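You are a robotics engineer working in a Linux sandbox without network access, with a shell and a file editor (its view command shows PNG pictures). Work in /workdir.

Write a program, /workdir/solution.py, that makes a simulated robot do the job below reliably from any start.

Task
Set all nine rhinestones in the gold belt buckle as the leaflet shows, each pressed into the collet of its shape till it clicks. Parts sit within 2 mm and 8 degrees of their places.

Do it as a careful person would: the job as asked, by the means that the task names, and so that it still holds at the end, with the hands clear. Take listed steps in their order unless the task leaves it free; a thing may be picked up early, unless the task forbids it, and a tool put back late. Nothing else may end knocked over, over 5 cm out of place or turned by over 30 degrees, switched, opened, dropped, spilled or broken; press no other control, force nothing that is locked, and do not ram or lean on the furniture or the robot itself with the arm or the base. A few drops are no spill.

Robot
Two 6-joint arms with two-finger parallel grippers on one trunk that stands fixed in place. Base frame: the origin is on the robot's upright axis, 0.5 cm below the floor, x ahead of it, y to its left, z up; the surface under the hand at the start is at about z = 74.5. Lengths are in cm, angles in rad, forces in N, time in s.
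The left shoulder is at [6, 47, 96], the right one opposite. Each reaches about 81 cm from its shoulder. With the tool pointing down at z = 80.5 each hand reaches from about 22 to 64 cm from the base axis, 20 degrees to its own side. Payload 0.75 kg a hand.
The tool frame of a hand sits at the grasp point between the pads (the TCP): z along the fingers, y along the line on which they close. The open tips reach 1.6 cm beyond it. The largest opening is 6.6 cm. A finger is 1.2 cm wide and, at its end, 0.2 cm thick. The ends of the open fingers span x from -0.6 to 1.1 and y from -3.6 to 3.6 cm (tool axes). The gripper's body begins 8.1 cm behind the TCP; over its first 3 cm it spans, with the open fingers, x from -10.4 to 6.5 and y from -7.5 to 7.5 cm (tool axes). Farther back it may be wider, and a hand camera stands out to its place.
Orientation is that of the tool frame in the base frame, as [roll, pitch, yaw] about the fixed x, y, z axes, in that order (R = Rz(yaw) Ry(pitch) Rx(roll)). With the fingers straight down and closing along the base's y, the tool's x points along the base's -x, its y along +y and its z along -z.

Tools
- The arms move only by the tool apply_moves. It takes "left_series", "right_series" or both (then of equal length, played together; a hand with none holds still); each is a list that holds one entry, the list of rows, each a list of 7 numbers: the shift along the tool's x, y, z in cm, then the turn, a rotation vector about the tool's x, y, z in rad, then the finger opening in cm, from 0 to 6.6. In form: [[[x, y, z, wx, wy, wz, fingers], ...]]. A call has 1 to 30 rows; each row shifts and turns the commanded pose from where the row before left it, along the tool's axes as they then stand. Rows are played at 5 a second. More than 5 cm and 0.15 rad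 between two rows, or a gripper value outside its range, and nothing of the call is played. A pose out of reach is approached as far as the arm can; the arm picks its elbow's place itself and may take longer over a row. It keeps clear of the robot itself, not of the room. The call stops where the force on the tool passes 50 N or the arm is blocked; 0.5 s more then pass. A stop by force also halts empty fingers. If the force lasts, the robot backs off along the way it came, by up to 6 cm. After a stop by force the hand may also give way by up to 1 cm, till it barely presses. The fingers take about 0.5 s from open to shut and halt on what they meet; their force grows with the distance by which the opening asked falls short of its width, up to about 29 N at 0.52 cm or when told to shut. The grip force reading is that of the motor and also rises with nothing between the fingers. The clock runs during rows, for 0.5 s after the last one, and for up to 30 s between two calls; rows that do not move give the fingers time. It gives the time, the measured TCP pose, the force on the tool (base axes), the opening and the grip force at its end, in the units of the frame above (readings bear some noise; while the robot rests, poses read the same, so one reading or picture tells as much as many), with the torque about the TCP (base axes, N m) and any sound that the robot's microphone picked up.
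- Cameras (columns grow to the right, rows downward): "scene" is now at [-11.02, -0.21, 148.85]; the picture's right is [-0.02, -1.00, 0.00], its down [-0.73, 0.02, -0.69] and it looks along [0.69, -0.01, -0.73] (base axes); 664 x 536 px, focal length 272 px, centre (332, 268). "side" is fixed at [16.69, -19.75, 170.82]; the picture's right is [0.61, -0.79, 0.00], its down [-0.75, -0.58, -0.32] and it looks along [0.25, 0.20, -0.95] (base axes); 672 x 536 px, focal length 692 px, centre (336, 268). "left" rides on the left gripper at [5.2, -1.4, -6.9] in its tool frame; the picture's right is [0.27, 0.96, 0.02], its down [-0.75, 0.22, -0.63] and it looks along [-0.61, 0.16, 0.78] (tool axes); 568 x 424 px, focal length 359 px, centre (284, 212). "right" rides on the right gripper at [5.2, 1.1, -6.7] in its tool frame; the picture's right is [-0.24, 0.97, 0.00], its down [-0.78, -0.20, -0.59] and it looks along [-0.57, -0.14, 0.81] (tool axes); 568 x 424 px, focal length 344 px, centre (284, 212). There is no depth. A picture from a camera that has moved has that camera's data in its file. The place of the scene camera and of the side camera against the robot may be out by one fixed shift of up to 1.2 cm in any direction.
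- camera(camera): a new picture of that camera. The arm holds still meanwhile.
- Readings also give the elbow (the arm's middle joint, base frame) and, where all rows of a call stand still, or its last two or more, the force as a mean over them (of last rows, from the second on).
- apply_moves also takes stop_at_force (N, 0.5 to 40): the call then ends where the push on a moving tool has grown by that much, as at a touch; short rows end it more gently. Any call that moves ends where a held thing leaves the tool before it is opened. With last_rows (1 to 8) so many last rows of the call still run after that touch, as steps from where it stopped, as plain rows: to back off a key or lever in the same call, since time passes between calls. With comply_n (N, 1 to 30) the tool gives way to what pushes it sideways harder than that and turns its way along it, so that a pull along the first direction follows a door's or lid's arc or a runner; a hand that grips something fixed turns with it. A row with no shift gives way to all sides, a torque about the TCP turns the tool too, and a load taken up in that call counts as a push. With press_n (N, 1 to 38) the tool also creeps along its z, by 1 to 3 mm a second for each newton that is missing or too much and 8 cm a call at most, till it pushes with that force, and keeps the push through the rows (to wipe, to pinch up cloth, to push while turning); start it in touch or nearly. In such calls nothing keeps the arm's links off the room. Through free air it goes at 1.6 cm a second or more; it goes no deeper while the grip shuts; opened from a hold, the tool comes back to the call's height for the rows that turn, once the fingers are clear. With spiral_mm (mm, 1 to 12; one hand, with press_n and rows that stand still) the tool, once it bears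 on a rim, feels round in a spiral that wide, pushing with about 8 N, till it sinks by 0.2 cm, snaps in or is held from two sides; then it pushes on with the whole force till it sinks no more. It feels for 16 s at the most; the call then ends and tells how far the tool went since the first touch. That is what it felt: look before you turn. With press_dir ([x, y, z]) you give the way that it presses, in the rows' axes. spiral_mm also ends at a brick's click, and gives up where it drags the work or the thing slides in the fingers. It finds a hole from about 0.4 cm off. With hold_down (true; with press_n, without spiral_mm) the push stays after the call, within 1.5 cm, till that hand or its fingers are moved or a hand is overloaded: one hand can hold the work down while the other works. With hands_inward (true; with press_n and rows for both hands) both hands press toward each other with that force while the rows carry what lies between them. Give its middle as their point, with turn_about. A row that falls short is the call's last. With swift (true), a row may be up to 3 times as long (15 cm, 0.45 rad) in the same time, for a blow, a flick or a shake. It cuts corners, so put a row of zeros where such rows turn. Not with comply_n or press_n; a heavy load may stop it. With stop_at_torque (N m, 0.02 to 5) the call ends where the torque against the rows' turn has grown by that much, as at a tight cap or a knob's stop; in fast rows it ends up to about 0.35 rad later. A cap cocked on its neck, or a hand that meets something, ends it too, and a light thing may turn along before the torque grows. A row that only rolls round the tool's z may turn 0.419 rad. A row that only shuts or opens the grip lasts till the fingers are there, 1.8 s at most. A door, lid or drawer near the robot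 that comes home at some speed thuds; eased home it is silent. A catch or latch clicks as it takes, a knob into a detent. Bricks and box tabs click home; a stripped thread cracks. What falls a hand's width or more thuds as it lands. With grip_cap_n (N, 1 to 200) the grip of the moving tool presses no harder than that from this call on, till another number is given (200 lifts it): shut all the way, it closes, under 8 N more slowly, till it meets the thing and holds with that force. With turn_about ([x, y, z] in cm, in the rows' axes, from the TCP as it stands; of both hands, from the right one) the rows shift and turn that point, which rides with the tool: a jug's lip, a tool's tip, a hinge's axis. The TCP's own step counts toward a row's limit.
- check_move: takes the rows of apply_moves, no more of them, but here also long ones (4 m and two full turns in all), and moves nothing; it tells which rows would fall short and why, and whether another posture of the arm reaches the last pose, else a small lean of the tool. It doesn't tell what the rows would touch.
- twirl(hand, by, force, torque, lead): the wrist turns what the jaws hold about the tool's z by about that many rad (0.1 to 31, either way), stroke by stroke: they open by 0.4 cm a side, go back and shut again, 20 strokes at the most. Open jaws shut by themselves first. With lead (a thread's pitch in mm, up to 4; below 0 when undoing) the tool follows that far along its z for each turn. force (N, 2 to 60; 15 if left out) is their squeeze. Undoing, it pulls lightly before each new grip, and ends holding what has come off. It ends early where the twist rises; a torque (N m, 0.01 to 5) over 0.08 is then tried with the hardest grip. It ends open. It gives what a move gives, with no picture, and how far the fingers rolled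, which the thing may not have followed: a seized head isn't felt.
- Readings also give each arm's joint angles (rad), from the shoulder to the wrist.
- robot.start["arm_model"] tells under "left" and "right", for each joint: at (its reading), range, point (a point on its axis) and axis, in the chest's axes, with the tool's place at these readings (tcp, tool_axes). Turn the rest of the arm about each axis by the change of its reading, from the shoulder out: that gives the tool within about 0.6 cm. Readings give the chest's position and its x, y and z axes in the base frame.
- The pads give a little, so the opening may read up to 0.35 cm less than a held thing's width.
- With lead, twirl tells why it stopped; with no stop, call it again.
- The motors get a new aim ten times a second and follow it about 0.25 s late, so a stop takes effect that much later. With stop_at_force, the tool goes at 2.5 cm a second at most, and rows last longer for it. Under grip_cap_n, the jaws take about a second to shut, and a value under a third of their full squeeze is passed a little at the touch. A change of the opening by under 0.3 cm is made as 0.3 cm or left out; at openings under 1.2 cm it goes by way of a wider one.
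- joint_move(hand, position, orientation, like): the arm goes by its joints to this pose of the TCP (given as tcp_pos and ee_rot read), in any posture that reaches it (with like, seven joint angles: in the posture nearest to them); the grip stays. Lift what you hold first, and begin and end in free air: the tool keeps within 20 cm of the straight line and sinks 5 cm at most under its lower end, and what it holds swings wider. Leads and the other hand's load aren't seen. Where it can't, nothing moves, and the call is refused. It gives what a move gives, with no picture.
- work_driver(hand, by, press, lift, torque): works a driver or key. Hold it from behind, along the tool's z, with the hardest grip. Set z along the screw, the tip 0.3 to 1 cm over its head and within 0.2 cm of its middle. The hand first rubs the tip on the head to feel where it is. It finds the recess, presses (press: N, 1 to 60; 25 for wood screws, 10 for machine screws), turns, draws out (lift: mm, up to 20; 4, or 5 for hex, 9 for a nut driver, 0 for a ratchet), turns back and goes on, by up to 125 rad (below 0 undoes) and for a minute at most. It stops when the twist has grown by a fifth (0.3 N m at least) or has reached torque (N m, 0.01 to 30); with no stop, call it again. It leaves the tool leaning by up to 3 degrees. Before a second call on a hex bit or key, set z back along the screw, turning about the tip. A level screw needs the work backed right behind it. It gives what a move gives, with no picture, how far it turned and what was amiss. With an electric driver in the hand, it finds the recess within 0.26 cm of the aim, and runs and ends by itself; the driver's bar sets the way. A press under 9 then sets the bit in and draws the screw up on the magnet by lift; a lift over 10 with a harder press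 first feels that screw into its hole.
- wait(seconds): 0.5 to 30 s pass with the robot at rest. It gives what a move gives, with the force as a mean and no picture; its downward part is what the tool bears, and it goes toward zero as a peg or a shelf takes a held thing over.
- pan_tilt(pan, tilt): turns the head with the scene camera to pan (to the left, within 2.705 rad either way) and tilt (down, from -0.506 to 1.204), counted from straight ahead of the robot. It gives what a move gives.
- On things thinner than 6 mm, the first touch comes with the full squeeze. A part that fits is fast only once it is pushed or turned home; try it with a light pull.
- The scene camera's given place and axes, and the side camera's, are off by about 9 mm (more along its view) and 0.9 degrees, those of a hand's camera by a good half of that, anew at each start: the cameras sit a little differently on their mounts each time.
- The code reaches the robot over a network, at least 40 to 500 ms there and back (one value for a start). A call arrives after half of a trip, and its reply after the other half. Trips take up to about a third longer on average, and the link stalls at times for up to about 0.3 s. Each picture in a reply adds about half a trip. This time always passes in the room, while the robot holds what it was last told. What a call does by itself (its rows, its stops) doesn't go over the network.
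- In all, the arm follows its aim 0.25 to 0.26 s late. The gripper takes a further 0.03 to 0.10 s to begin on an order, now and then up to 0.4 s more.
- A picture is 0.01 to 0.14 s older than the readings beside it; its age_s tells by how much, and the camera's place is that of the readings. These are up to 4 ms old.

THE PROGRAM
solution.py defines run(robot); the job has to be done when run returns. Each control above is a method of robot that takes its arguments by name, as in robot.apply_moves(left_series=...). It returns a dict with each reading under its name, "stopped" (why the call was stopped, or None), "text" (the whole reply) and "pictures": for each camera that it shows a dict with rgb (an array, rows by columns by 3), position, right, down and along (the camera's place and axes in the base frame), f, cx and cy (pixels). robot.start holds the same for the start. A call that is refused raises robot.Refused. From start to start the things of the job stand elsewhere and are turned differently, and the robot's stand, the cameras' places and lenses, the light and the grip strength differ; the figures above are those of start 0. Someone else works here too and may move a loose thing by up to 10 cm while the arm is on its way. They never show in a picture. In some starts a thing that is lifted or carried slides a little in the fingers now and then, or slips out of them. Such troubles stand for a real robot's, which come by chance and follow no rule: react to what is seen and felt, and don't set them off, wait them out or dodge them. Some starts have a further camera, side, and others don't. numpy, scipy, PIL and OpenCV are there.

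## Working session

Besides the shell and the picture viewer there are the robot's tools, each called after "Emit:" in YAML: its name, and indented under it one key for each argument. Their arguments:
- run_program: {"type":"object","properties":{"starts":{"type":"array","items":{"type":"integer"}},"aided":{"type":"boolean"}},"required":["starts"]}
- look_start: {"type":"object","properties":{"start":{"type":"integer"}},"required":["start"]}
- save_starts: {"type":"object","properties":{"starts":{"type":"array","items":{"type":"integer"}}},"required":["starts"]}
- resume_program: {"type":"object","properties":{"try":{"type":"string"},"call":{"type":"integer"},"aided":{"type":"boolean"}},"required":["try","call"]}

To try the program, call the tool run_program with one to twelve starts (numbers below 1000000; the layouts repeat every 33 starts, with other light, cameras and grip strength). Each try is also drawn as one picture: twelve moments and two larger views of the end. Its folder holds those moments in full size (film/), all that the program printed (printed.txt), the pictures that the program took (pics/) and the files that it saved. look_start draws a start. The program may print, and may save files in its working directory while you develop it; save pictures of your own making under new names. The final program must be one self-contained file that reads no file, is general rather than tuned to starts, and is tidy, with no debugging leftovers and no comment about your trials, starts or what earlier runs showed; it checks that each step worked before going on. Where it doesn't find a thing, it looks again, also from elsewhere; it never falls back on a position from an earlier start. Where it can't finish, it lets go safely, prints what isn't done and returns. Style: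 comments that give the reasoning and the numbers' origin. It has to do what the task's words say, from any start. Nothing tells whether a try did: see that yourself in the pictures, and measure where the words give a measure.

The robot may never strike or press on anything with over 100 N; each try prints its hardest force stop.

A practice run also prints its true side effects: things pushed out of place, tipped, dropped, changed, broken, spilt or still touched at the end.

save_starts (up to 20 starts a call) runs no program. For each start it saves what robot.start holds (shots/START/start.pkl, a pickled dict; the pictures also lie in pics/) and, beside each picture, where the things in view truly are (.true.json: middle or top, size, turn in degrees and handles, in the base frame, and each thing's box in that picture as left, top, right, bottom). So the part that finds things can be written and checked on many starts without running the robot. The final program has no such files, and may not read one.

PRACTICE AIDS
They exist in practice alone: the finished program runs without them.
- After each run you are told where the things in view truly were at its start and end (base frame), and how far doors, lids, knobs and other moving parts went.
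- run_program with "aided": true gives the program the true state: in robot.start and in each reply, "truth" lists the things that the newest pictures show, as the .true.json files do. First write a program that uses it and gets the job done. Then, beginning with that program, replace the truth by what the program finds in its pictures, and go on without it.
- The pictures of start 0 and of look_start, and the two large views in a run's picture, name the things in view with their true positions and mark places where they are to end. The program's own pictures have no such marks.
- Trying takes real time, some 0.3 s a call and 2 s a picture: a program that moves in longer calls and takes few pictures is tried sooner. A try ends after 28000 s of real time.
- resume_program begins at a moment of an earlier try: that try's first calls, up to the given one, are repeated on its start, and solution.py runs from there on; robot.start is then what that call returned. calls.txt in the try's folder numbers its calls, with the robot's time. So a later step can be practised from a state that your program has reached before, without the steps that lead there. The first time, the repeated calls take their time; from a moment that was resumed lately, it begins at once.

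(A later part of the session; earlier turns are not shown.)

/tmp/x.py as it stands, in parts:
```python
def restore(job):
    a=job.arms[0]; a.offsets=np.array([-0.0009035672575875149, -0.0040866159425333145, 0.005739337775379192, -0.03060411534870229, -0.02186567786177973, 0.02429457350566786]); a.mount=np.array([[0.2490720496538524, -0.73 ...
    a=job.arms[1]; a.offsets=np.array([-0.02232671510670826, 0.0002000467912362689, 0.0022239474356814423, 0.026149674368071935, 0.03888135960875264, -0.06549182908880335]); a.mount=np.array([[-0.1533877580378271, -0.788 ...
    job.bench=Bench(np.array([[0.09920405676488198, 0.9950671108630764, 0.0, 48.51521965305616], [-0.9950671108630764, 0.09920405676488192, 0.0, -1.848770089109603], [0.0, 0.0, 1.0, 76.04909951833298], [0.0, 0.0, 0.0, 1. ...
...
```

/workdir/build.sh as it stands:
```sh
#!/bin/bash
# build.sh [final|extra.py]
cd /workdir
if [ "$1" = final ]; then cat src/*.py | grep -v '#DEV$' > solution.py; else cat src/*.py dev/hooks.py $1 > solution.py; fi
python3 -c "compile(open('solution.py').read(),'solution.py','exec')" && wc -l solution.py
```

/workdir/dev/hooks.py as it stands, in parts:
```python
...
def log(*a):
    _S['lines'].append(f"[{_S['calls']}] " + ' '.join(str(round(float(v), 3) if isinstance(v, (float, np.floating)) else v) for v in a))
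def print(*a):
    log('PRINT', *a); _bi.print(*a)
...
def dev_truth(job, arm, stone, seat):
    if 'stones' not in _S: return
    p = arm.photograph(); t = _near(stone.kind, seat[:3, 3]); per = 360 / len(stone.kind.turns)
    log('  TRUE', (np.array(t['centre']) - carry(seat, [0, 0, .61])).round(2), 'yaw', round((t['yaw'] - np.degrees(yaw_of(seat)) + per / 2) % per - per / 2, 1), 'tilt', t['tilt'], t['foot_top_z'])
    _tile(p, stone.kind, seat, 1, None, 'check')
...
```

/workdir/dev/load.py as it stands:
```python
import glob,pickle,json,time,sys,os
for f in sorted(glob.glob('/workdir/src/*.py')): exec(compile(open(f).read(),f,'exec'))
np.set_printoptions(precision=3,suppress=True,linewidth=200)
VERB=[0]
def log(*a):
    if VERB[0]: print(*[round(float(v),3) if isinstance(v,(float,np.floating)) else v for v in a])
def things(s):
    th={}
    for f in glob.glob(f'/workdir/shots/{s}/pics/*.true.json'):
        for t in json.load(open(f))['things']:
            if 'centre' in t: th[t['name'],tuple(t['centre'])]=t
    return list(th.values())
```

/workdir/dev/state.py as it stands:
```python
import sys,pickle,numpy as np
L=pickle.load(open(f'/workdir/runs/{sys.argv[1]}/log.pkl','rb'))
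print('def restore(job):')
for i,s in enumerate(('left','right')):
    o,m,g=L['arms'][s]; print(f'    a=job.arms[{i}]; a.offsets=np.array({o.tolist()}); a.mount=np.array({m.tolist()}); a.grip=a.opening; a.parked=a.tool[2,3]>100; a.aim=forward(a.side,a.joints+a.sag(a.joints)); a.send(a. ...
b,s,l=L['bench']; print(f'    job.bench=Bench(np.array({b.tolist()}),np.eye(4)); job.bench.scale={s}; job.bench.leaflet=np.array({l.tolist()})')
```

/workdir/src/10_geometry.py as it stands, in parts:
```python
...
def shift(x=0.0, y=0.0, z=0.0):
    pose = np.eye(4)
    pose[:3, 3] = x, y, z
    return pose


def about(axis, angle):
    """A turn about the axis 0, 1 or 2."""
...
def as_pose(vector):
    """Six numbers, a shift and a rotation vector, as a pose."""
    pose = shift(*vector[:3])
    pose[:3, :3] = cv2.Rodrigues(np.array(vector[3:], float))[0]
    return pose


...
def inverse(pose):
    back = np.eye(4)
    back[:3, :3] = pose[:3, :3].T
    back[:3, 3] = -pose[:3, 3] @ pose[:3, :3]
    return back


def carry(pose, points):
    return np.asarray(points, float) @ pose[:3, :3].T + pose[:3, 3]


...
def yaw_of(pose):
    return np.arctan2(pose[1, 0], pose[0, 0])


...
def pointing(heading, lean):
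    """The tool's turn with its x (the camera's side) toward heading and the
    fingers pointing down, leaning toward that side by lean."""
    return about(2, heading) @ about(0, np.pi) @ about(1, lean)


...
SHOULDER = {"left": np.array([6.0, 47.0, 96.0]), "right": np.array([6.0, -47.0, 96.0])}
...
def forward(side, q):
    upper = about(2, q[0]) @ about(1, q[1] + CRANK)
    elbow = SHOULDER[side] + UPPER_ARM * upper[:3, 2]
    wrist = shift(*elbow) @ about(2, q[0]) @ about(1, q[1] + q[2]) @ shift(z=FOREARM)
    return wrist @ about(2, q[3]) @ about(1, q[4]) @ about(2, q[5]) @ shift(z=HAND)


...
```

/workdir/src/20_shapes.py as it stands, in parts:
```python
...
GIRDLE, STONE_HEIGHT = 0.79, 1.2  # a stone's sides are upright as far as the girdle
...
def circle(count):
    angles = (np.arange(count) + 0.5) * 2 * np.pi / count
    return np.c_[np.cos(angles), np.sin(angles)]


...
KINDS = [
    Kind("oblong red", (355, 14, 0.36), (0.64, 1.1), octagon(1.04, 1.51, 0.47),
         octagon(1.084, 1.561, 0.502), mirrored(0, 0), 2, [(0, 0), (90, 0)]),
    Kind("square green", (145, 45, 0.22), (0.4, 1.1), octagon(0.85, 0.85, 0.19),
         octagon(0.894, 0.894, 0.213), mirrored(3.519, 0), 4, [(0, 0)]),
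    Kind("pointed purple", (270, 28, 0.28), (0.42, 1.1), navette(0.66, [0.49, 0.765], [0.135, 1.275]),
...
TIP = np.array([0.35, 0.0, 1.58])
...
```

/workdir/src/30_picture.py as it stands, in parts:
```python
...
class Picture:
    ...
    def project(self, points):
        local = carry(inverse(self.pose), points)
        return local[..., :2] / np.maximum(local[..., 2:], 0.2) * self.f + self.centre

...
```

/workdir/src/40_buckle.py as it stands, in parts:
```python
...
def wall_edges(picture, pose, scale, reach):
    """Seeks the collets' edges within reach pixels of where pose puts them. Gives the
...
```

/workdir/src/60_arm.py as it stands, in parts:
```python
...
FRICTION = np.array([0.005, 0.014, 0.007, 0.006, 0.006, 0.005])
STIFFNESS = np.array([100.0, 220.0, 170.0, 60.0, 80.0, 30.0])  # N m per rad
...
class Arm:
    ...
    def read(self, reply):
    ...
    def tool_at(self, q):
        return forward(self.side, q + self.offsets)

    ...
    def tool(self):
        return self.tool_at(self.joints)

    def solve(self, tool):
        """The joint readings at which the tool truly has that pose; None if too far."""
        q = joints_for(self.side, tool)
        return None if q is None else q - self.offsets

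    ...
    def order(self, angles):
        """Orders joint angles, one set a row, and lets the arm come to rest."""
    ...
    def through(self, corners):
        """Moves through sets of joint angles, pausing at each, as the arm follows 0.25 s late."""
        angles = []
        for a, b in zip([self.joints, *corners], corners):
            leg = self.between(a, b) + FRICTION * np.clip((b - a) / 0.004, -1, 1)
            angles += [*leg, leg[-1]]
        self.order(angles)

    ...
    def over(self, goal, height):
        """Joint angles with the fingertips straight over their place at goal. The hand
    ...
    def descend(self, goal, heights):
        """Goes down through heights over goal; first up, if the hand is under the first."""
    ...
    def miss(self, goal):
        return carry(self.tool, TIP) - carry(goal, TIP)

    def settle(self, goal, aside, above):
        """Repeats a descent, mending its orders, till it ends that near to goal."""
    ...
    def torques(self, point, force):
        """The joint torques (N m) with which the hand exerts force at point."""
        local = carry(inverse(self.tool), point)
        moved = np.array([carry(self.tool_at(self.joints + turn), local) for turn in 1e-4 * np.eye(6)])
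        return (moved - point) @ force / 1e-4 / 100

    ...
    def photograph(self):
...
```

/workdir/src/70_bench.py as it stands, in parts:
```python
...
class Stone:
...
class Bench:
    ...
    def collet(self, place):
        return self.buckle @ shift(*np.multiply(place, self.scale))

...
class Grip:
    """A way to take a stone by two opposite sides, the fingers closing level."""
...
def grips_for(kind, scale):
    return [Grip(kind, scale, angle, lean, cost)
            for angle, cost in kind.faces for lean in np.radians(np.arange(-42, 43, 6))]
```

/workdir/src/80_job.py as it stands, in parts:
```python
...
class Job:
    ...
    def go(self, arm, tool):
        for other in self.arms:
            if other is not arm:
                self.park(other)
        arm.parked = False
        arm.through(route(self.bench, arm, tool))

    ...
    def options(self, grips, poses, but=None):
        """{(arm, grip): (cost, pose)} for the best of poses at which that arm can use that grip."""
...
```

Emit:
resume_program:
  try: "010_start6"
  call: 220
  aided: true

```text
start 6: the program crashed; ended at 566 s after 5 calls; force stops 0; side effects: none; picture: runs/011_start6/film.png
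truly, at the start (base frame, cm): oblong red rhinestone middle [38.9, -11.8, 74.1], turned 120.0 degrees; square green rhinestone middle [39.6, -1.1, 74.1], turned -134.0 degrees; square green rhinestone middle [46.0, 24.7, 74.1], turned 33.0 degrees; pointed purple rhinestone middle [35.5, -6.2, 74.1], turned -13.0 degrees; pointed purple rhinestone middle [34.0, 3.6, 74.1], turned -20.0 degrees; round pink rhinestone middle [58.8, -8.9, 74.1], turned 1.0 degrees; round pink rhinestone middle [50.3, -16.7, 75.0], turned 101.0 degrees; round pink rhinestone middle [37.7, 6.8, 74.1], turned 9.0 degrees; round pink rhinestone middle [57.1, 6.3, 74.1], turned -98.0 degrees; stone board middle [46.5, 16.7, 73.9], turned -87.0 degrees; gold belt buckle middle [48.8, -1.3, 76.2], turned -84.0 degrees; stone board middle [50.0, -21.6, 73.9], turned -85.0 degrees; leaflet middle [71.3, 4.5, 86.4], turned -78.0 degrees; red barrel bead middle [46.2, -36.6, 75.5], turned -34.0 degrees; gold spacer bead middle [43.5, -40.6, 74.8], turned -34.0 degrees; faceted pink bead middle [40.9, -44.5, 75.2], turned -34.0 degrees
truly, at the end (base frame, cm): oblong red rhinestone middle [48.8, -1.3, 76.7], turned -84.0 degrees; square green rhinestone middle [48.4, 2.2, 76.9], turned -176.0 degrees; square green rhinestone middle [46.0, 24.7, 74.1], turned 33.0 degrees; pointed purple rhinestone middle [35.5, -6.2, 74.1], turned -13.0 degrees; pointed purple rhinestone middle [34.0, 3.6, 74.1], turned -20.0 degrees; round pink rhinestone middle [58.8, -8.9, 74.1], turned 1.0 degrees; round pink rhinestone middle [50.3, -16.7, 75.0], turned 101.0 degrees; round pink rhinestone middle [37.7, 6.8, 74.1], turned 9.0 degrees; round pink rhinestone middle [57.1, 6.3, 74.1], turned -98.0 degrees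; gold belt buckle middle [48.8, -1.3, 76.2], turned -84.0 degrees; stone board middle [46.5, 16.7, 73.9], turned -87.0 degrees; leaflet middle [71.3, 4.5, 86.4], turned -78.0 degrees; stone board middle [50.0, -21.6, 73.9], turned -85.0 degrees; faceted pink bead middle [40.9, -44.5, 75.2], turned -34.0 degrees; gold spacer bead middle [43.5, -40.6, 74.8], turned -34.0 degrees; round cream bead middle [45.0, -47.3, 75.1], turned -34.0 degrees
Traceback (most recent call last):
  File "solution.py", line 1245, in run
    try: _run(_Robot(robot))
         ~~~~^^^^^^^^^^^^^^^
  File "solution.py", line 1189, in run
    Job(robot).work()
    ~~~~~~~~~~~~~~~^^
  File "solution.py", line 1261, in work
    restore(job); bench=job.bench; arm=job.arms[0]; kind=KINDS[1]; place=(-3.519,0)
    ~~~~~~~^^^^^
  File "solution.py", line 1258, in restore
    a=job.arms[1]; a.offsets=np.array([-0.02232671510670826, 0.0002000467912362689, 0.0022239474356814423, 0.026149674368071935, 0.03888135960875264, -0.06549182908880335]); a.mount=np.array([[-0.1533877580378271, -0.7887219720292334, -0.5953065147656675, 4.982900095404447], [0.9881481232263436, -0.1187953850370484, -0.0972159609228588, 1.2195616905246505], [0.005956697775143291, -0.6031627536015601, 0.7975958941841409, -7.072735584790798], [0.0, 0.0, 0.0, 1.0]]); a.grip=a.opening; a.parked=a.tool[2,3]>100; a.aim=forward(a.side,a.joints+a.sag(a.joints)); a.send(a.rows_to(shift(z=4)@a.aim)); a.reset_aim()
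                                                                                                                                                                                                                                                                                                                                                                                                                                                                                                                                                                                 ~~~~~~^^^^^^^^^^^^^^^^^^^^^^^^^^^^^
  File "solution.py", line 608, in send
    self.read(self.robot.apply_moves(**{self.side + "_series": [rows[first:first + 30]]}))
              ~~~~~~~~~~~~~~~~~~~~~~^^^^^^^^^^^^^^^^^^^^^^^^^^^^^^^^^^^^^^^^^^^^^^^^^^^^^
  File "solution.py", line 1237, in f
    _S['calls'] += 1; r = getattr(s._r, n)(**k); _truth(r); return r
                          ~~~~~~~~~~~~~~~~^^^^^
Refused: 6.61 is not a number from 0 to 6.6
```

```bash
cd /workdir; d=$(ls -dt runs/*/ | head -1); echo $d; grep -v settle $d/log.txt | cut -c1-200 | head -70; rm -f dev/m.png; python3 - <<EOF
import cv2,glob,numpy as np
f=sorted(glob.glob('$d/pics/*_left.png')); f=[x for x in f if not x.endswith('000_left.png')]; f=f[1:3]+f[-2:]
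cv2.imwrite('dev/m.png',np.hstack([cv2.resize(cv2.imread(x)[80:230,220:350],None,fx=3,fy=3,interpolation=cv2.INTER_CUBIC) for x in f]))
EOF
```

```text
runs/011_start6/
[5] Traceback (most recent call last):
  File "solution.py", line 1245, in run
    try: _run(_Robot(robot))
         ~~~~^^^^^^^^^^^^^^^
  File "solution.py", line 1189, in run
    Job(robot).work()
    ~~~~~~~~~~~~~~~^^
  File "solution.py", line 1261, in work
    restore(job); bench=job.bench; arm=job.arms[0]; kind=KINDS[1]; place=(-3.519,0)
    ~~~~~~~^^^^^
  File "solution.py", line 1258, in restore
    a=job.arms[1]; a.offsets=np.array([-0.02232671510670826, 0.0002000467912362689, 0.0022239474356814423, 0.026149674368071935, 0.03888135960875264, -0.06549182908880335]); a.mount=np.array([[-0.1533
                                                                                                                                                                                                        
  File "solution.py", line 608, in send
    self.read(self.robot.apply_moves(**{self.side + "_series": [rows[first:first + 30]]}))
              ~~~~~~~~~~~~~~~~~~~~~~^^^^^^^^^^^^^^^^^^^^^^^^^^^^^^^^^^^^^^^^^^^^^^^^^^^^^
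  File "solution.py", line 1237, in f
    _S['calls'] += 1; r = getattr(s._r, n)(**k); _truth(r); return r
                          ~~~~~~~~~~~~~~~~^^^^^
           ~~~~~~~~~~~~^^
Refused: 6.61 is not a number from 0 to 6.6

[5] END t 565.1 cpu 0.059
```

View /workdir/dev/m.png

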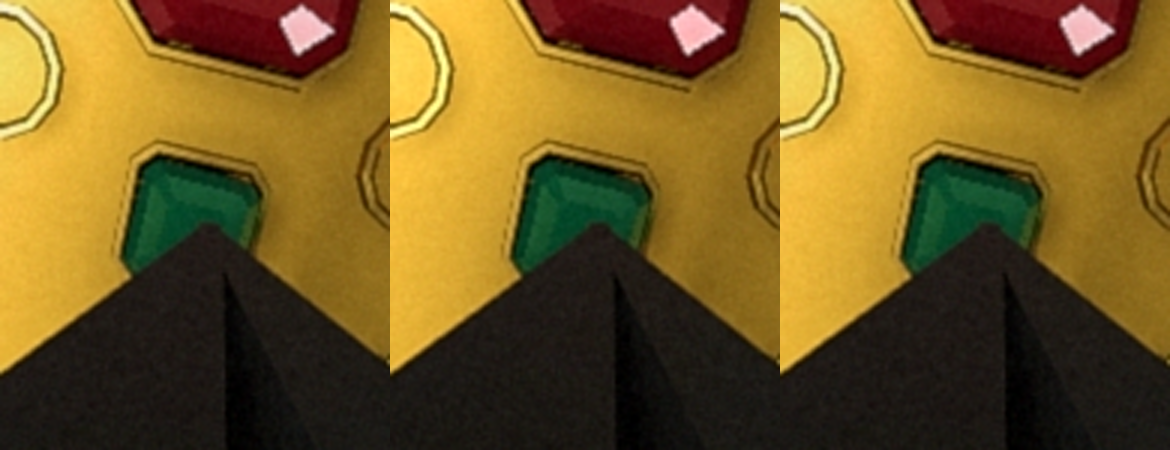

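```bash
cd /workdir && sed -i 's/a.grip=a.opening;/a.grip=float(np.clip(a.opening,0,6.6));/; s/); a.grip=/)\\n    a.grip=/' dev/state.py && (python3 dev/state.py 010_start6; sed -n '/^def work/,$p' /tmp/x.py) > /tmp/y.py && ./build.sh /tmp/y.py
```

```text
1283 solution.py
```

Emit:
resume_program:
  try: "010_start6"
  call: 220
  aided: true

```text
start 6: the program ran to its end; ended at 612 s after 29 calls; force stops 0; side effects: the hand isn't clear of buckle oblong; picture: runs/012_start6/film.png
truly, at the start (base frame, cm): oblong red rhinestone middle [38.9, -11.8, 74.1], turned 120.0 degrees; square green rhinestone middle [39.6, -1.1, 74.1], turned -134.0 degrees; square green rhinestone middle [46.0, 24.7, 74.1], turned 33.0 degrees; pointed purple rhinestone middle [35.5, -6.2, 74.1], turned -13.0 degrees; pointed purple rhinestone middle [34.0, 3.6, 74.1], turned -20.0 degrees; round pink rhinestone middle [58.8, -8.9, 74.1], turned 1.0 degrees; round pink rhinestone middle [50.3, -16.7, 75.0], turned 101.0 degrees; round pink rhinestone middle [37.7, 6.8, 74.1], turned 9.0 degrees; round pink rhinestone middle [57.1, 6.3, 74.1], turned -98.0 degrees; stone board middle [46.5, 16.7, 73.9], turned -87.0 degrees; gold belt buckle middle [48.8, -1.3, 76.2], turned -84.0 degrees; stone board middle [50.0, -21.6, 73.9], turned -85.0 degrees; leaflet middle [71.3, 4.5, 86.4], turned -78.0 degrees; red barrel bead middle [46.2, -36.6, 75.5], turned -34.0 degrees; gold spacer bead middle [43.5, -40.6, 74.8], turned -34.0 degrees; faceted pink bead middle [40.9, -44.5, 75.2], turned -34.0 degrees
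truly, at the end (base frame, cm): oblong red rhinestone middle [48.7, -1.3, 76.7], turned -84.0 degrees; square green rhinestone middle [48.4, 2.2, 76.7], turned -174.0 degrees; square green rhinestone middle [46.0, 24.7, 74.1], turned 33.0 degrees; pointed purple rhinestone middle [35.5, -6.2, 74.1], turned -13.0 degrees; pointed purple rhinestone middle [34.0, 3.6, 74.1], turned -20.0 degrees; round pink rhinestone middle [50.3, -16.7, 75.0], turned 101.0 degrees; round pink rhinestone middle [37.7, 6.8, 74.1], turned 9.0 degrees; round pink rhinestone middle [57.1, 6.3, 74.1], turned -98.0 degrees; gold belt buckle middle [48.7, -1.3, 76.2], turned -84.0 degrees; stone board middle [46.5, 16.7, 73.9], turned -87.0 degrees; leaflet middle [71.3, 4.5, 86.4], turned -78.0 degrees; stone board middle [50.0, -21.6, 73.9], turned -85.0 degrees; faceted pink bead middle [40.9, -44.5, 75.2], turned -34.0 degrees; gold spacer bead middle [43.5, -40.6, 74.8], turned -34.0 degrees; round cream bead middle [45.0, -47.3, 75.1], turned -34.0 degrees; red barrel bead middle [46.2, -36.6, 75.5], turned -34.0 degrees
```

```bash
cd /workdir; d=$(ls -dt runs/*/ | head -1); echo $d; grep -v settle $d/log.txt | cut -c1-200 | head -70; rm -f dev/m.png; python3 - <<EOF
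import cv2,glob,numpy as np
f=sorted(glob.glob('$d/pics/*_left.png')); f=[x for x in f if not x.endswith('000_left.png')]; f=f[2:4]+f[-2:]
cv2.imwrite('dev/m.png',np.hstack([cv2.resize(cv2.imread(x)[80:230,220:350],None,fx=3,fy=3,interpolation=cv2.INTER_CUBIC) for x in f]))
EOF
```

```text
runs/012_start6/
[14] OFF 0 heading -84.307 corner [-0.059  0.002  1.367]
[15]   press 5 [-3.13  2.63  5.06] [48.147  1.371 77.554] 0.0
[16]   press 10 [ 0.95 -0.53 10.09] [48.003  1.516 77.515] 0.0
[17]   press 15 [ 2.86 -3.29 14.55] [48.025  1.538 77.492] 0.0
[18]   press 20 [ 3.75 -3.71 19.81] [48.028  1.537 77.495] 0.0
[19]   press 25 [ 1.19 -0.73 24.36] [48.055  1.529 77.485] 0.0
[20]   press 30 [ 1.52 -1.97 29.37] [48.129  1.518 77.446] 0.0
[21]   press 35 [ 0.27 -0.79 36.  ] [48.154  1.499 77.437] 0.0
[22] TEXT heard: snap
[22]   press 40 [ 1.88 -1.06 46.23] [48.137  1.491 77.366] 0.0
[22] corner [-0.322 -0.044  1.167] ['stopped', 'text', 't', 'chest position', 'chest axes', 'head pan, tilt', 'heard', 'truth', 'pictures'] snap
[23]   TRUE [0.23 0.55 0.04] yaw -0.7 tilt 4 [76.0, 77.4]
[29] END t 611.1 cpu 0.417
```

View /workdir/dev/m.png

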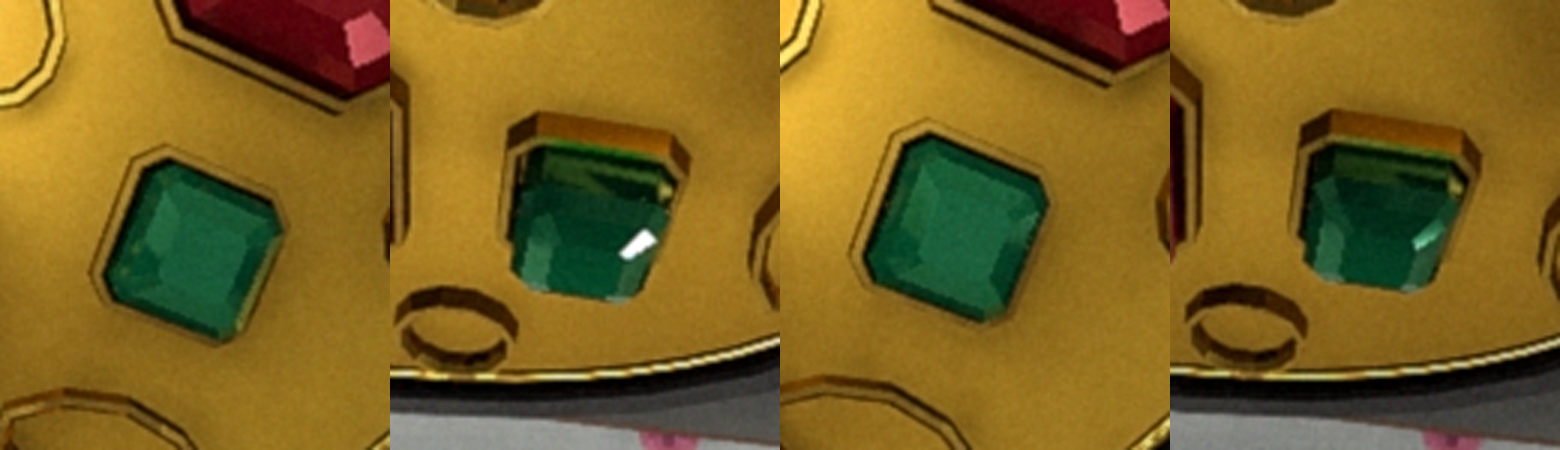

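```bash
cd /workdir && (python3 dev/state.py 010_start6; cat <<'EOF'
def work(job):
    restore(job); bench=job.bench; arm=job.arms[0]; kind=KINDS[1]; place=(-3.519,0)
    c=bench.collet(place); st=Stone(kind,c)
    sets=job.options(grips_for(kind,bench.scale),[c@about(2,t) for t in kind.turns])
    (a,grip),(cost,seat)=min([kv for kv in sets.items() if kv[0][0] is arm and abs(kv[0][1].lean-np.radians(18))<.01],key=lambda kv:kv[1][0])
    arm.grip=0.0
    top=shift(z=STONE_HEIGHT-Grip.RAISED+0.4)@grip.tool(seat); h=about(2,yaw_of(top))
    top=shift(*carry(h,[.15,0,0]))@top
    job.go(arm,arm.tool_at(arm.over(top,3.0)))
    arm.settle(top,.06,.15); arm.descend(top,[-.2,-.4]); q0=arm.joints; drag=FRICTION*np.sign(arm.over(top,0)-arm.over(top,1))
    for f in range(4,44,3):
        arm.order([q0+drag*.5+arm.trim-arm.torques(carry(arm.tool,TIP-[.5,0,0]),[0,0,f])/STIFFNESS]*3)
        log(f,arm.force,arm.reply['left_wrist_torque'],'corner',carry(inverse(h),carry(arm.tool,TIP-[.5,0,0])-seat[:3,3])); done=arm.reply.get('heard')
        if f%9==4 or done: dev_truth(job,arm,st,seat)
        if done: break
    arm.order([arm.joints]); arm.through([arm.over(arm.tool,3.5)])
Job.work=work
EOF
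) > /tmp/y.py && ./build.sh /tmp/y.py
```

```text
1278 solution.py
```

Emit:
resume_program:
  try: "010_start6"
  call: 220
  aided: true

```text
start 6: the program ran to its end; ended at 594 s after 22 calls; force stops 0; side effects: none; picture: runs/013_start6/film.png
truly, at the start (base frame, cm): oblong red rhinestone middle [38.9, -11.8, 74.1], turned 120.0 degrees; square green rhinestone middle [39.6, -1.1, 74.1], turned -134.0 degrees; square green rhinestone middle [46.0, 24.7, 74.1], turned 33.0 degrees; pointed purple rhinestone middle [35.5, -6.2, 74.1], turned -13.0 degrees; pointed purple rhinestone middle [34.0, 3.6, 74.1], turned -20.0 degrees; round pink rhinestone middle [58.8, -8.9, 74.1], turned 1.0 degrees; round pink rhinestone middle [50.3, -16.7, 75.0], turned 101.0 degrees; round pink rhinestone middle [37.7, 6.8, 74.1], turned 9.0 degrees; round pink rhinestone middle [57.1, 6.3, 74.1], turned -98.0 degrees; stone board middle [46.5, 16.7, 73.9], turned -87.0 degrees; gold belt buckle middle [48.8, -1.3, 76.2], turned -84.0 degrees; stone board middle [50.0, -21.6, 73.9], turned -85.0 degrees; leaflet middle [71.3, 4.5, 86.4], turned -78.0 degrees; red barrel bead middle [46.2, -36.6, 75.5], turned -34.0 degrees; gold spacer bead middle [43.5, -40.6, 74.8], turned -34.0 degrees; faceted pink bead middle [40.9, -44.5, 75.2], turned -34.0 degrees
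truly, at the end (base frame, cm): oblong red rhinestone middle [48.8, -1.4, 76.7], turned -84.0 degrees; square green rhinestone middle [48.5, 2.1, 76.7], turned -174.0 degrees; square green rhinestone middle [46.0, 24.7, 74.1], turned 33.0 degrees; pointed purple rhinestone middle [35.5, -6.2, 74.1], turned -13.0 degrees; pointed purple rhinestone middle [34.0, 3.6, 74.1], turned -20.0 degrees; round pink rhinestone middle [50.3, -16.7, 75.0], turned 101.0 degrees; round pink rhinestone middle [37.7, 6.8, 74.1], turned 9.0 degrees; round pink rhinestone middle [57.1, 6.3, 74.1], turned -98.0 degrees; gold belt buckle middle [48.8, -1.4, 76.2], turned -84.0 degrees; stone board middle [46.5, 16.7, 73.9], turned -87.0 degrees; leaflet middle [71.3, 4.5, 86.4], turned -78.0 degrees; stone board middle [50.0, -21.6, 73.9], turned -85.0 degrees; faceted pink bead middle [40.9, -44.5, 75.2], turned -34.0 degrees; gold spacer bead middle [43.5, -40.6, 74.8], turned -34.0 degrees; round cream bead middle [45.0, -47.3, 75.1], turned -34.0 degrees; red barrel bead middle [46.2, -36.6, 75.5], turned -34.0 degrees
```

```bash
cd /workdir; d=$(ls -dt runs/*/ | head -1); echo $d; grep -v settle $d/log.txt | cut -c1-200 | head -70
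```

```text
runs/013_start6/
[11] 4 [-2.82  2.01  2.94] [-0.06, 0.04, 0.01] corner [0.093 0.08  1.372]
[12]   TRUE [0.33 0.45 0.24] yaw -0.7 tilt 0 [76.2, 77.5]
[13] 7 [-4.    3.69  6.99] [-0.07, -0.05, -0.03] corner [0.047 0.067 1.347]
[14] 10 [-2.21  1.72 11.07] [-0.1, -0.03, -0.02] corner [0.046 0.057 1.327]
[15] 13 [-2.1   2.05 15.18] [-0.12, -0.03, 0.02] corner [0.028 0.079 1.337]
[16]   TRUE [0.33 0.45 0.14] yaw 0.3 tilt 1 [76.2, 77.5]
[17] 16 [-1.06  0.98 17.41] [-0.01, 0.03, -0.02] corner [0.052 0.107 1.327]
[18] 19 [-0.24 -0.2  20.38] [-0.15, -0.01, -0.02] corner [0.064 0.107 1.329]
[19] TEXT heard: snap
[19] 22 [ 2.04 -2.6  22.91] [-0.03, 0.03, 0.06] corner [0.027 0.07  1.207]
[20]   TRUE [0.33 0.45 0.04] yaw 0.3 tilt 0 [76.1, 77.3]
[22] END t 594.0 cpu 0.236
```

```bash
cd /workdir && cat > dev/t3.py <<'EOF'
exec(open('dev/load.py').read())
for run in sys.argv[1:]:
  L=pickle.load(open(f'runs/{run}/log.pkl','rb'))
  for side in SHOULDER:
    O=[o for o in L['orders'] if o[1]==side and len(o[2])==12]
    lag=np.array([o[2][-1]-o[3] for o in O])*1000; mv=np.array([o[2][-1]-o[2][3] for o in O])*1000; ok=(np.abs(mv).max(1)<200)&(np.abs(lag).max(1)<40); lag=lag[ok]; mv=mv[ok]; O=[o for o,k in zip(O,ok) if k]
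    if len(O)<5: continue
    print(run,side,len(O),'move',np.median(mv,0).round(),'lag',lag.mean(0).round(1),'sd',lag.std(0).round(1))
    d=np.array([lag[i+1]-lag[i] for i in range(len(O)-1) if O[i+1][0]==O[i][0]+1]); print('   successive sd/sqrt2',(d.std(0)/1.41).round(1))
    tip=np.array([(carry(forward(side,o[3]+lag.mean(0)/1000),TIP)-carry(forward(side,o[2][-1]),TIP))@about(2,o[3][0])[:3,:3] for o in O]); print('   tip sd (radial,tangential,z)',tip.std(0),'succ',np.array([tip[i+1]-tip[i] for i in range(len(O)-1) if O[i+1][0]==O[i][0]+1]).std(0)/1.41)
EOF
python3 dev/t3.py 010_start6; awk -F'[][]' '($2>350 && $2<380)' /tmp/l.txt | grep settle | cut -c1-100; python3 - <<'EOF'
import re
T=[float(l.split()[1]) for l in open('/workdir/runs/010_start6/calls.txt') if l[0].isdigit()]
print([(k,T[k-1]) for k in (8,31,56,82,87,97,102,115,132,220,267,346)])
EOF
```

```text
010_start6 left 78 move [ 14.  79. -97. -38.  67.  14.] lag [  6.   19.5 -14.7  -0.6   5.3   1.7] sd [1.4 4.2 9.9 3.4 7.4 5.4]
   successive sd/sqrt2 [1.1 3.8 7.4 2.8 5.8 3.1]
   tip sd (radial,tangential,z) [0.082 0.059 0.13 ] succ [0.053 0.039 0.054]
010_start6 right 59 move [ 13.  72. -76. -45.  63.  26.] lag [  6.7  20.7 -14.3  -2.8   6.9   2.9] sd [1.9 6.  6.3 5.2 5.  4.8]
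   successive sd/sqrt2 [1.8 3.5 5.7 5.4 5.1 4.6]
   tip sd (radial,tangential,z) [0.183 0.064 0.404] succ [0.056 0.055 0.091]
[358]   settle 0 [ 0.078 -0.222  0.053] [0. 0. 0. 0. 0. 0.]
[359]   settle 1 [-0.013  0.061  0.044] [ 2.  5. -7.  5. -1.  1.]
[361]   settle 0 [-0.011  0.129  0.079] [ 2.  5. -7.  5. -1.  1.]
[362]   settle 1 [-0.067 -0.09  -0.133] [-1.  5. -5.  7.  1. -3.]
[363]   settle 2 [ 0.083 -0.031  0.043] [ 1.  4. -5.  3. -1. -2.]
[364]   settle 3 [ 0.011 -0.028  0.003] [  3.   6. -10.  -0.   4.   4.]
[370]   settle 0 [-0.025 -0.224  0.047] [0. 0. 0. 0. 0. 0.]
[371]   settle 1 [0.055 0.02  0.069] [ 2.  4. -6.  4. -2. -2.]
[373]   settle 0 [ 0.041  0.026 -0.02 ] [ 2.  4. -6.  4. -2. -2.]
[374]   settle 1 [-0.078 -0.017 -0.019] [ 1.  4. -7.  4.  2. -2.]
[375]   settle 2 [ 0.068 -0.    -0.009] [ 1.  5. -9.  5.  2. -4.]
[376]   settle 3 [ 0.04   0.042 -0.007] [ 1.  1. -1.  6. -5. -6.]
[377]   settle 4 [-0.053 -0.102  0.   ] [ 2. -1.  3.  4. -8. -2.]
[378]   settle 5 [0.006 0.001 0.003] [ 2.  3. -5.  3. -2. -2.]
[(8, 12.0), (31, 86.3), (56, 174.7), (82, 244.1), (87, 256.4), (97, 283.4), (102, 298.0), (115, 316.5), (132, 348.7), (220, 562.2), (267, 659.6), (346, 846.8)]
```

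```bash
cd /workdir && (python3 dev/state.py 010_start6; cat <<'EOF'
def work(job):
    restore(job); bench=job.bench; arm=job.arms[0]; rng=np.random.default_rng(0)
    base=shift(48,0,84)@pointing(-1.5,.35); job.go(arm,base)
    def over(goal,h,v):
        tip=carry(goal,TIP); frame=shift(*tip)@about(2,np.arctan2(*(tip-SHOULDER[arm.side])[1::-1]))
        return arm.solve(frame@as_pose(np.array(v)*h)@inverse(frame)@goal)
    for v in ([0,0,1,.02,-.025,0],[0,0,1,.01,-.008,0],[0,0,1,.02,0,0],[0,0,1,0,0,0]):
      for H in ([2,1.5,1,.6,.3,.1,0],[1.5,1,.5,0],[1.2,1,.8,.6,.4,.2,0]):
        M=[];W=[]
        for k in range(12):
            g=shift(*rng.normal(0,.06,3))@base; drag=FRICTION*np.clip((over(g,0,v)-over(g,1,v))/.004,-1,1)
            arm.order([over(g,H[0],v)-drag]*3+[over(g,h,v)+drag for h in H]); m=arm.miss(g)@about(2,arm.joints[0])[:3,:3]; M.append(m)
            arm.order([over(g,h,v)+drag for h in (-.15,-.3)]); W.append(arm.miss(g)@about(2,arm.joints[0])[:3,:3]-m)
        log(v[3:5],len(H),H[0],'miss',np.mean(M[1:],0).round(2),np.std(M[1:],0),'then',np.mean(W,0).round(2),np.std(W,0))
Job.work=work
EOF
) > /tmp/y.py && ./build.sh /tmp/y.py
```

```text
1276 solution.py
```

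Emit:
resume_program:
  try: "010_start6"
  call: 220

```text
start 6: the program ran to its end; ended at 1224 s after 295 calls; force stops 0; side effects: none; picture: runs/014_start6/film.png
truly, at the start (base frame, cm): oblong red rhinestone middle [38.9, -11.8, 74.1], turned 120.0 degrees; square green rhinestone middle [39.6, -1.1, 74.1], turned -134.0 degrees; square green rhinestone middle [46.0, 24.7, 74.1], turned 33.0 degrees; pointed purple rhinestone middle [35.5, -6.2, 74.1], turned -13.0 degrees; pointed purple rhinestone middle [34.0, 3.6, 74.1], turned -20.0 degrees; round pink rhinestone middle [58.8, -8.9, 74.1], turned 1.0 degrees; round pink rhinestone middle [50.3, -16.7, 75.0], turned 101.0 degrees; round pink rhinestone middle [37.7, 6.8, 74.1], turned 9.0 degrees; round pink rhinestone middle [57.1, 6.3, 74.1], turned -98.0 degrees; stone board middle [46.5, 16.7, 73.9], turned -87.0 degrees; gold belt buckle middle [48.8, -1.3, 76.2], turned -84.0 degrees; stone board middle [50.0, -21.6, 73.9], turned -85.0 degrees; leaflet middle [71.3, 4.5, 86.4], turned -78.0 degrees; red barrel bead middle [46.2, -36.6, 75.5], turned -34.0 degrees; gold spacer bead middle [43.5, -40.6, 74.8], turned -34.0 degrees; faceted pink bead middle [40.9, -44.5, 75.2], turned -34.0 degrees
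truly, at the end (base frame, cm): oblong red rhinestone middle [48.8, -1.3, 76.7], turned -84.0 degrees; square green rhinestone middle [48.4, 2.2, 76.9], turned -176.0 degrees; square green rhinestone middle [46.0, 24.7, 74.1], turned 33.0 degrees; pointed purple rhinestone middle [35.5, -6.2, 74.1], turned -13.0 degrees; pointed purple rhinestone middle [34.0, 3.6, 74.1], turned -20.0 degrees; round pink rhinestone middle [50.3, -16.7, 75.0], turned 101.0 degrees; round pink rhinestone middle [37.7, 6.8, 74.1], turned 9.0 degrees; round pink rhinestone middle [57.1, 6.3, 74.1], turned -98.0 degrees; gold belt buckle middle [48.8, -1.3, 76.2], turned -84.0 degrees; stone board middle [46.5, 16.7, 73.9], turned -87.0 degrees; leaflet middle [71.3, 4.5, 86.4], turned -78.0 degrees; stone board middle [50.0, -21.6, 73.9], turned -85.0 degrees; faceted pink bead middle [40.9, -44.5, 75.2], turned -34.0 degrees; gold spacer bead middle [43.5, -40.6, 74.8], turned -34.0 degrees; round cream bead middle [45.0, -47.3, 75.1], turned -34.0 degrees; red barrel bead middle [46.2, -36.6, 75.5], turned -34.0 degrees
```

```bash
cd /workdir; d=$(ls -dt runs/*/ | head -1); echo $d; grep -v settle $d/log.txt | cut -c1-200 | head -70
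```

```text
runs/014_start6/
[31] [0.02, -0.025] 7 2 miss [-0.21 -0.13  0.02] [0.045 0.034 0.039] then [ 0.01 -0.01 -0.27] [0.043 0.047 0.048]
[55] [0.02, -0.025] 4 1.5 miss [-0.22 -0.14 -0.  ] [0.044 0.038 0.039] then [ 0.02 -0.01 -0.26] [0.046 0.048 0.054]
[79] [0.02, -0.025] 7 1.2 miss [-0.2  -0.14 -0.01] [0.027 0.043 0.034] then [ 0.03 -0.01 -0.26] [0.047 0.057 0.066]
[103] [0.01, -0.008] 7 2 miss [ 0.11 -0.19  0.19] [0.101 0.021 0.134] then [ 0.02 -0.   -0.3 ] [0.084 0.039 0.186]
[127] [0.01, -0.008] 4 1.5 miss [ 0.1  -0.16  0.1 ] [0.084 0.053 0.134] then [ 0.02 -0.03 -0.21] [0.123 0.053 0.244]
[151] [0.01, -0.008] 7 1.2 miss [ 0.15 -0.1   0.26] [0.092 0.067 0.135] then [-0.04 -0.02 -0.39] [0.082 0.048 0.193]
[175] [0.02, 0] 7 2 miss [ 0.04 -0.1   0.07] [0.037 0.035 0.097] then [-0.02  0.02 -0.35] [0.096 0.036 0.171]
[199] [0.02, 0] 4 1.5 miss [ 0.02 -0.06  0.07] [0.071 0.037 0.108] then [-0.03 -0.02 -0.37] [0.064 0.044 0.127]
[223] [0.02, 0] 7 1.2 miss [ 0.04 -0.08  0.08] [0.096 0.037 0.123] then [-0.03  0.01 -0.38] [0.109 0.053 0.146]
[247] [0, 0] 7 2 miss [0.06 0.01 0.08] [0.067 0.103 0.104] then [-0.   -0.02 -0.25] [0.064 0.05  0.127]
[271] [0, 0] 4 1.5 miss [0.08 0.01 0.16] [0.067 0.052 0.051] then [-0.04 -0.01 -0.36] [0.06  0.03  0.129]
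[295] [0, 0] 7 1.2 miss [ 0.01 -0.04  0.03] [0.117 0.067 0.188] then [ 0.01  0.01 -0.31] [0.079 0.017 0.167]
[295] END t 1223.9 cpu 1.389
```

```bash
cd /workdir && cat >> dev/load.py <<'EOF'
class Run:
    def __init__(s,name):
        s.dir=glob.glob(f'/workdir/runs/{name}')[0]; s.L=pickle.load(open(s.dir+'/log.pkl','rb'))
        f=sorted([x for x in glob.glob(s.dir+'/pics/*.png') if x.endswith(('left.png','right.png')) and '/000_' not in x],key=lambda x:int(os.path.basename(x).split('_')[0]))
        f=f[len(f)-len(s.L['photos']):]; s.ph={p['call']:dict(p,file=x) for p,x in zip(s.L['photos'],f)}
        s.buckle,s.scale,s.leaflet=s.L['bench']; s.fits=s.L['fits']
    def picture(s,call):
        p=s.ph[call]; arm=Arm.__new__(Arm); arm.side=p['side']; arm.offsets,arm.mount,_=s.L['arms'][arm.side]; arm.joints=p['joints']; arm.opening=p['opening']; arm.casts=[p['cast']]*5; arm.snapped=False
        data=dict(p['data'],rgb=cv2.imread(p['file'])[:,:,::-1])
        arm.robot=type('R',(),dict(camera=staticmethod(lambda camera:dict(pictures={camera:data}))))
        P=arm.photograph(); P.call=call; return P
def dev_photo(*a): pass
def gam(P): return (255*(P.rgb.clip(0,255)/255)**.7).astype(np.uint8).copy()
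def sheet(T,cols,name='dev/m.png'):
    T=list(T); T+=[T[0]*0]*(-len(T)%cols); cv2.imwrite(name,np.vstack([np.hstack(T[i:i+cols]) for i in range(0,len(T),cols)])[:,:,::-1])
KN={k.name:k for k in KINDS}
EOF
cat > dev/t4.py <<'EOF'
exec(open('dev/load.py').read())
R=Run(sys.argv[1]); T=[]; last=-99
for f in R.fits:
    c=f['sights'][0][0]
    if f['tag']=='gripped': last=0
    if f['tag']!='held' or last: continue
    last=1; P=R.picture(c); pts,n,o=wall_edges(P,R.buckle,R.scale,5); im=gam(P); im[cv2.morphologyEx(P.fingers,cv2.MORPH_GRADIENT,np.ones((2,2)))>0]=(0,0,255)
    uv=P.project(carry(R.buckle,pts)); uv+=n*(o-(uv*n).sum(1))[:,None]
    for q in uv: cv2.circle(im,tuple(int(v*16) for v in q),14,(255,0,0),-1,cv2.LINE_AA,4)
    cv2.putText(im,f'{c} n={len(pts)}',(5,410),0,.6,(0,255,0),1); T.append(im)
sheet(T[:9],3)
EOF
rm -f dev/m.png; python3 dev/t4.py 010_start6
```

```text
(no output)
```

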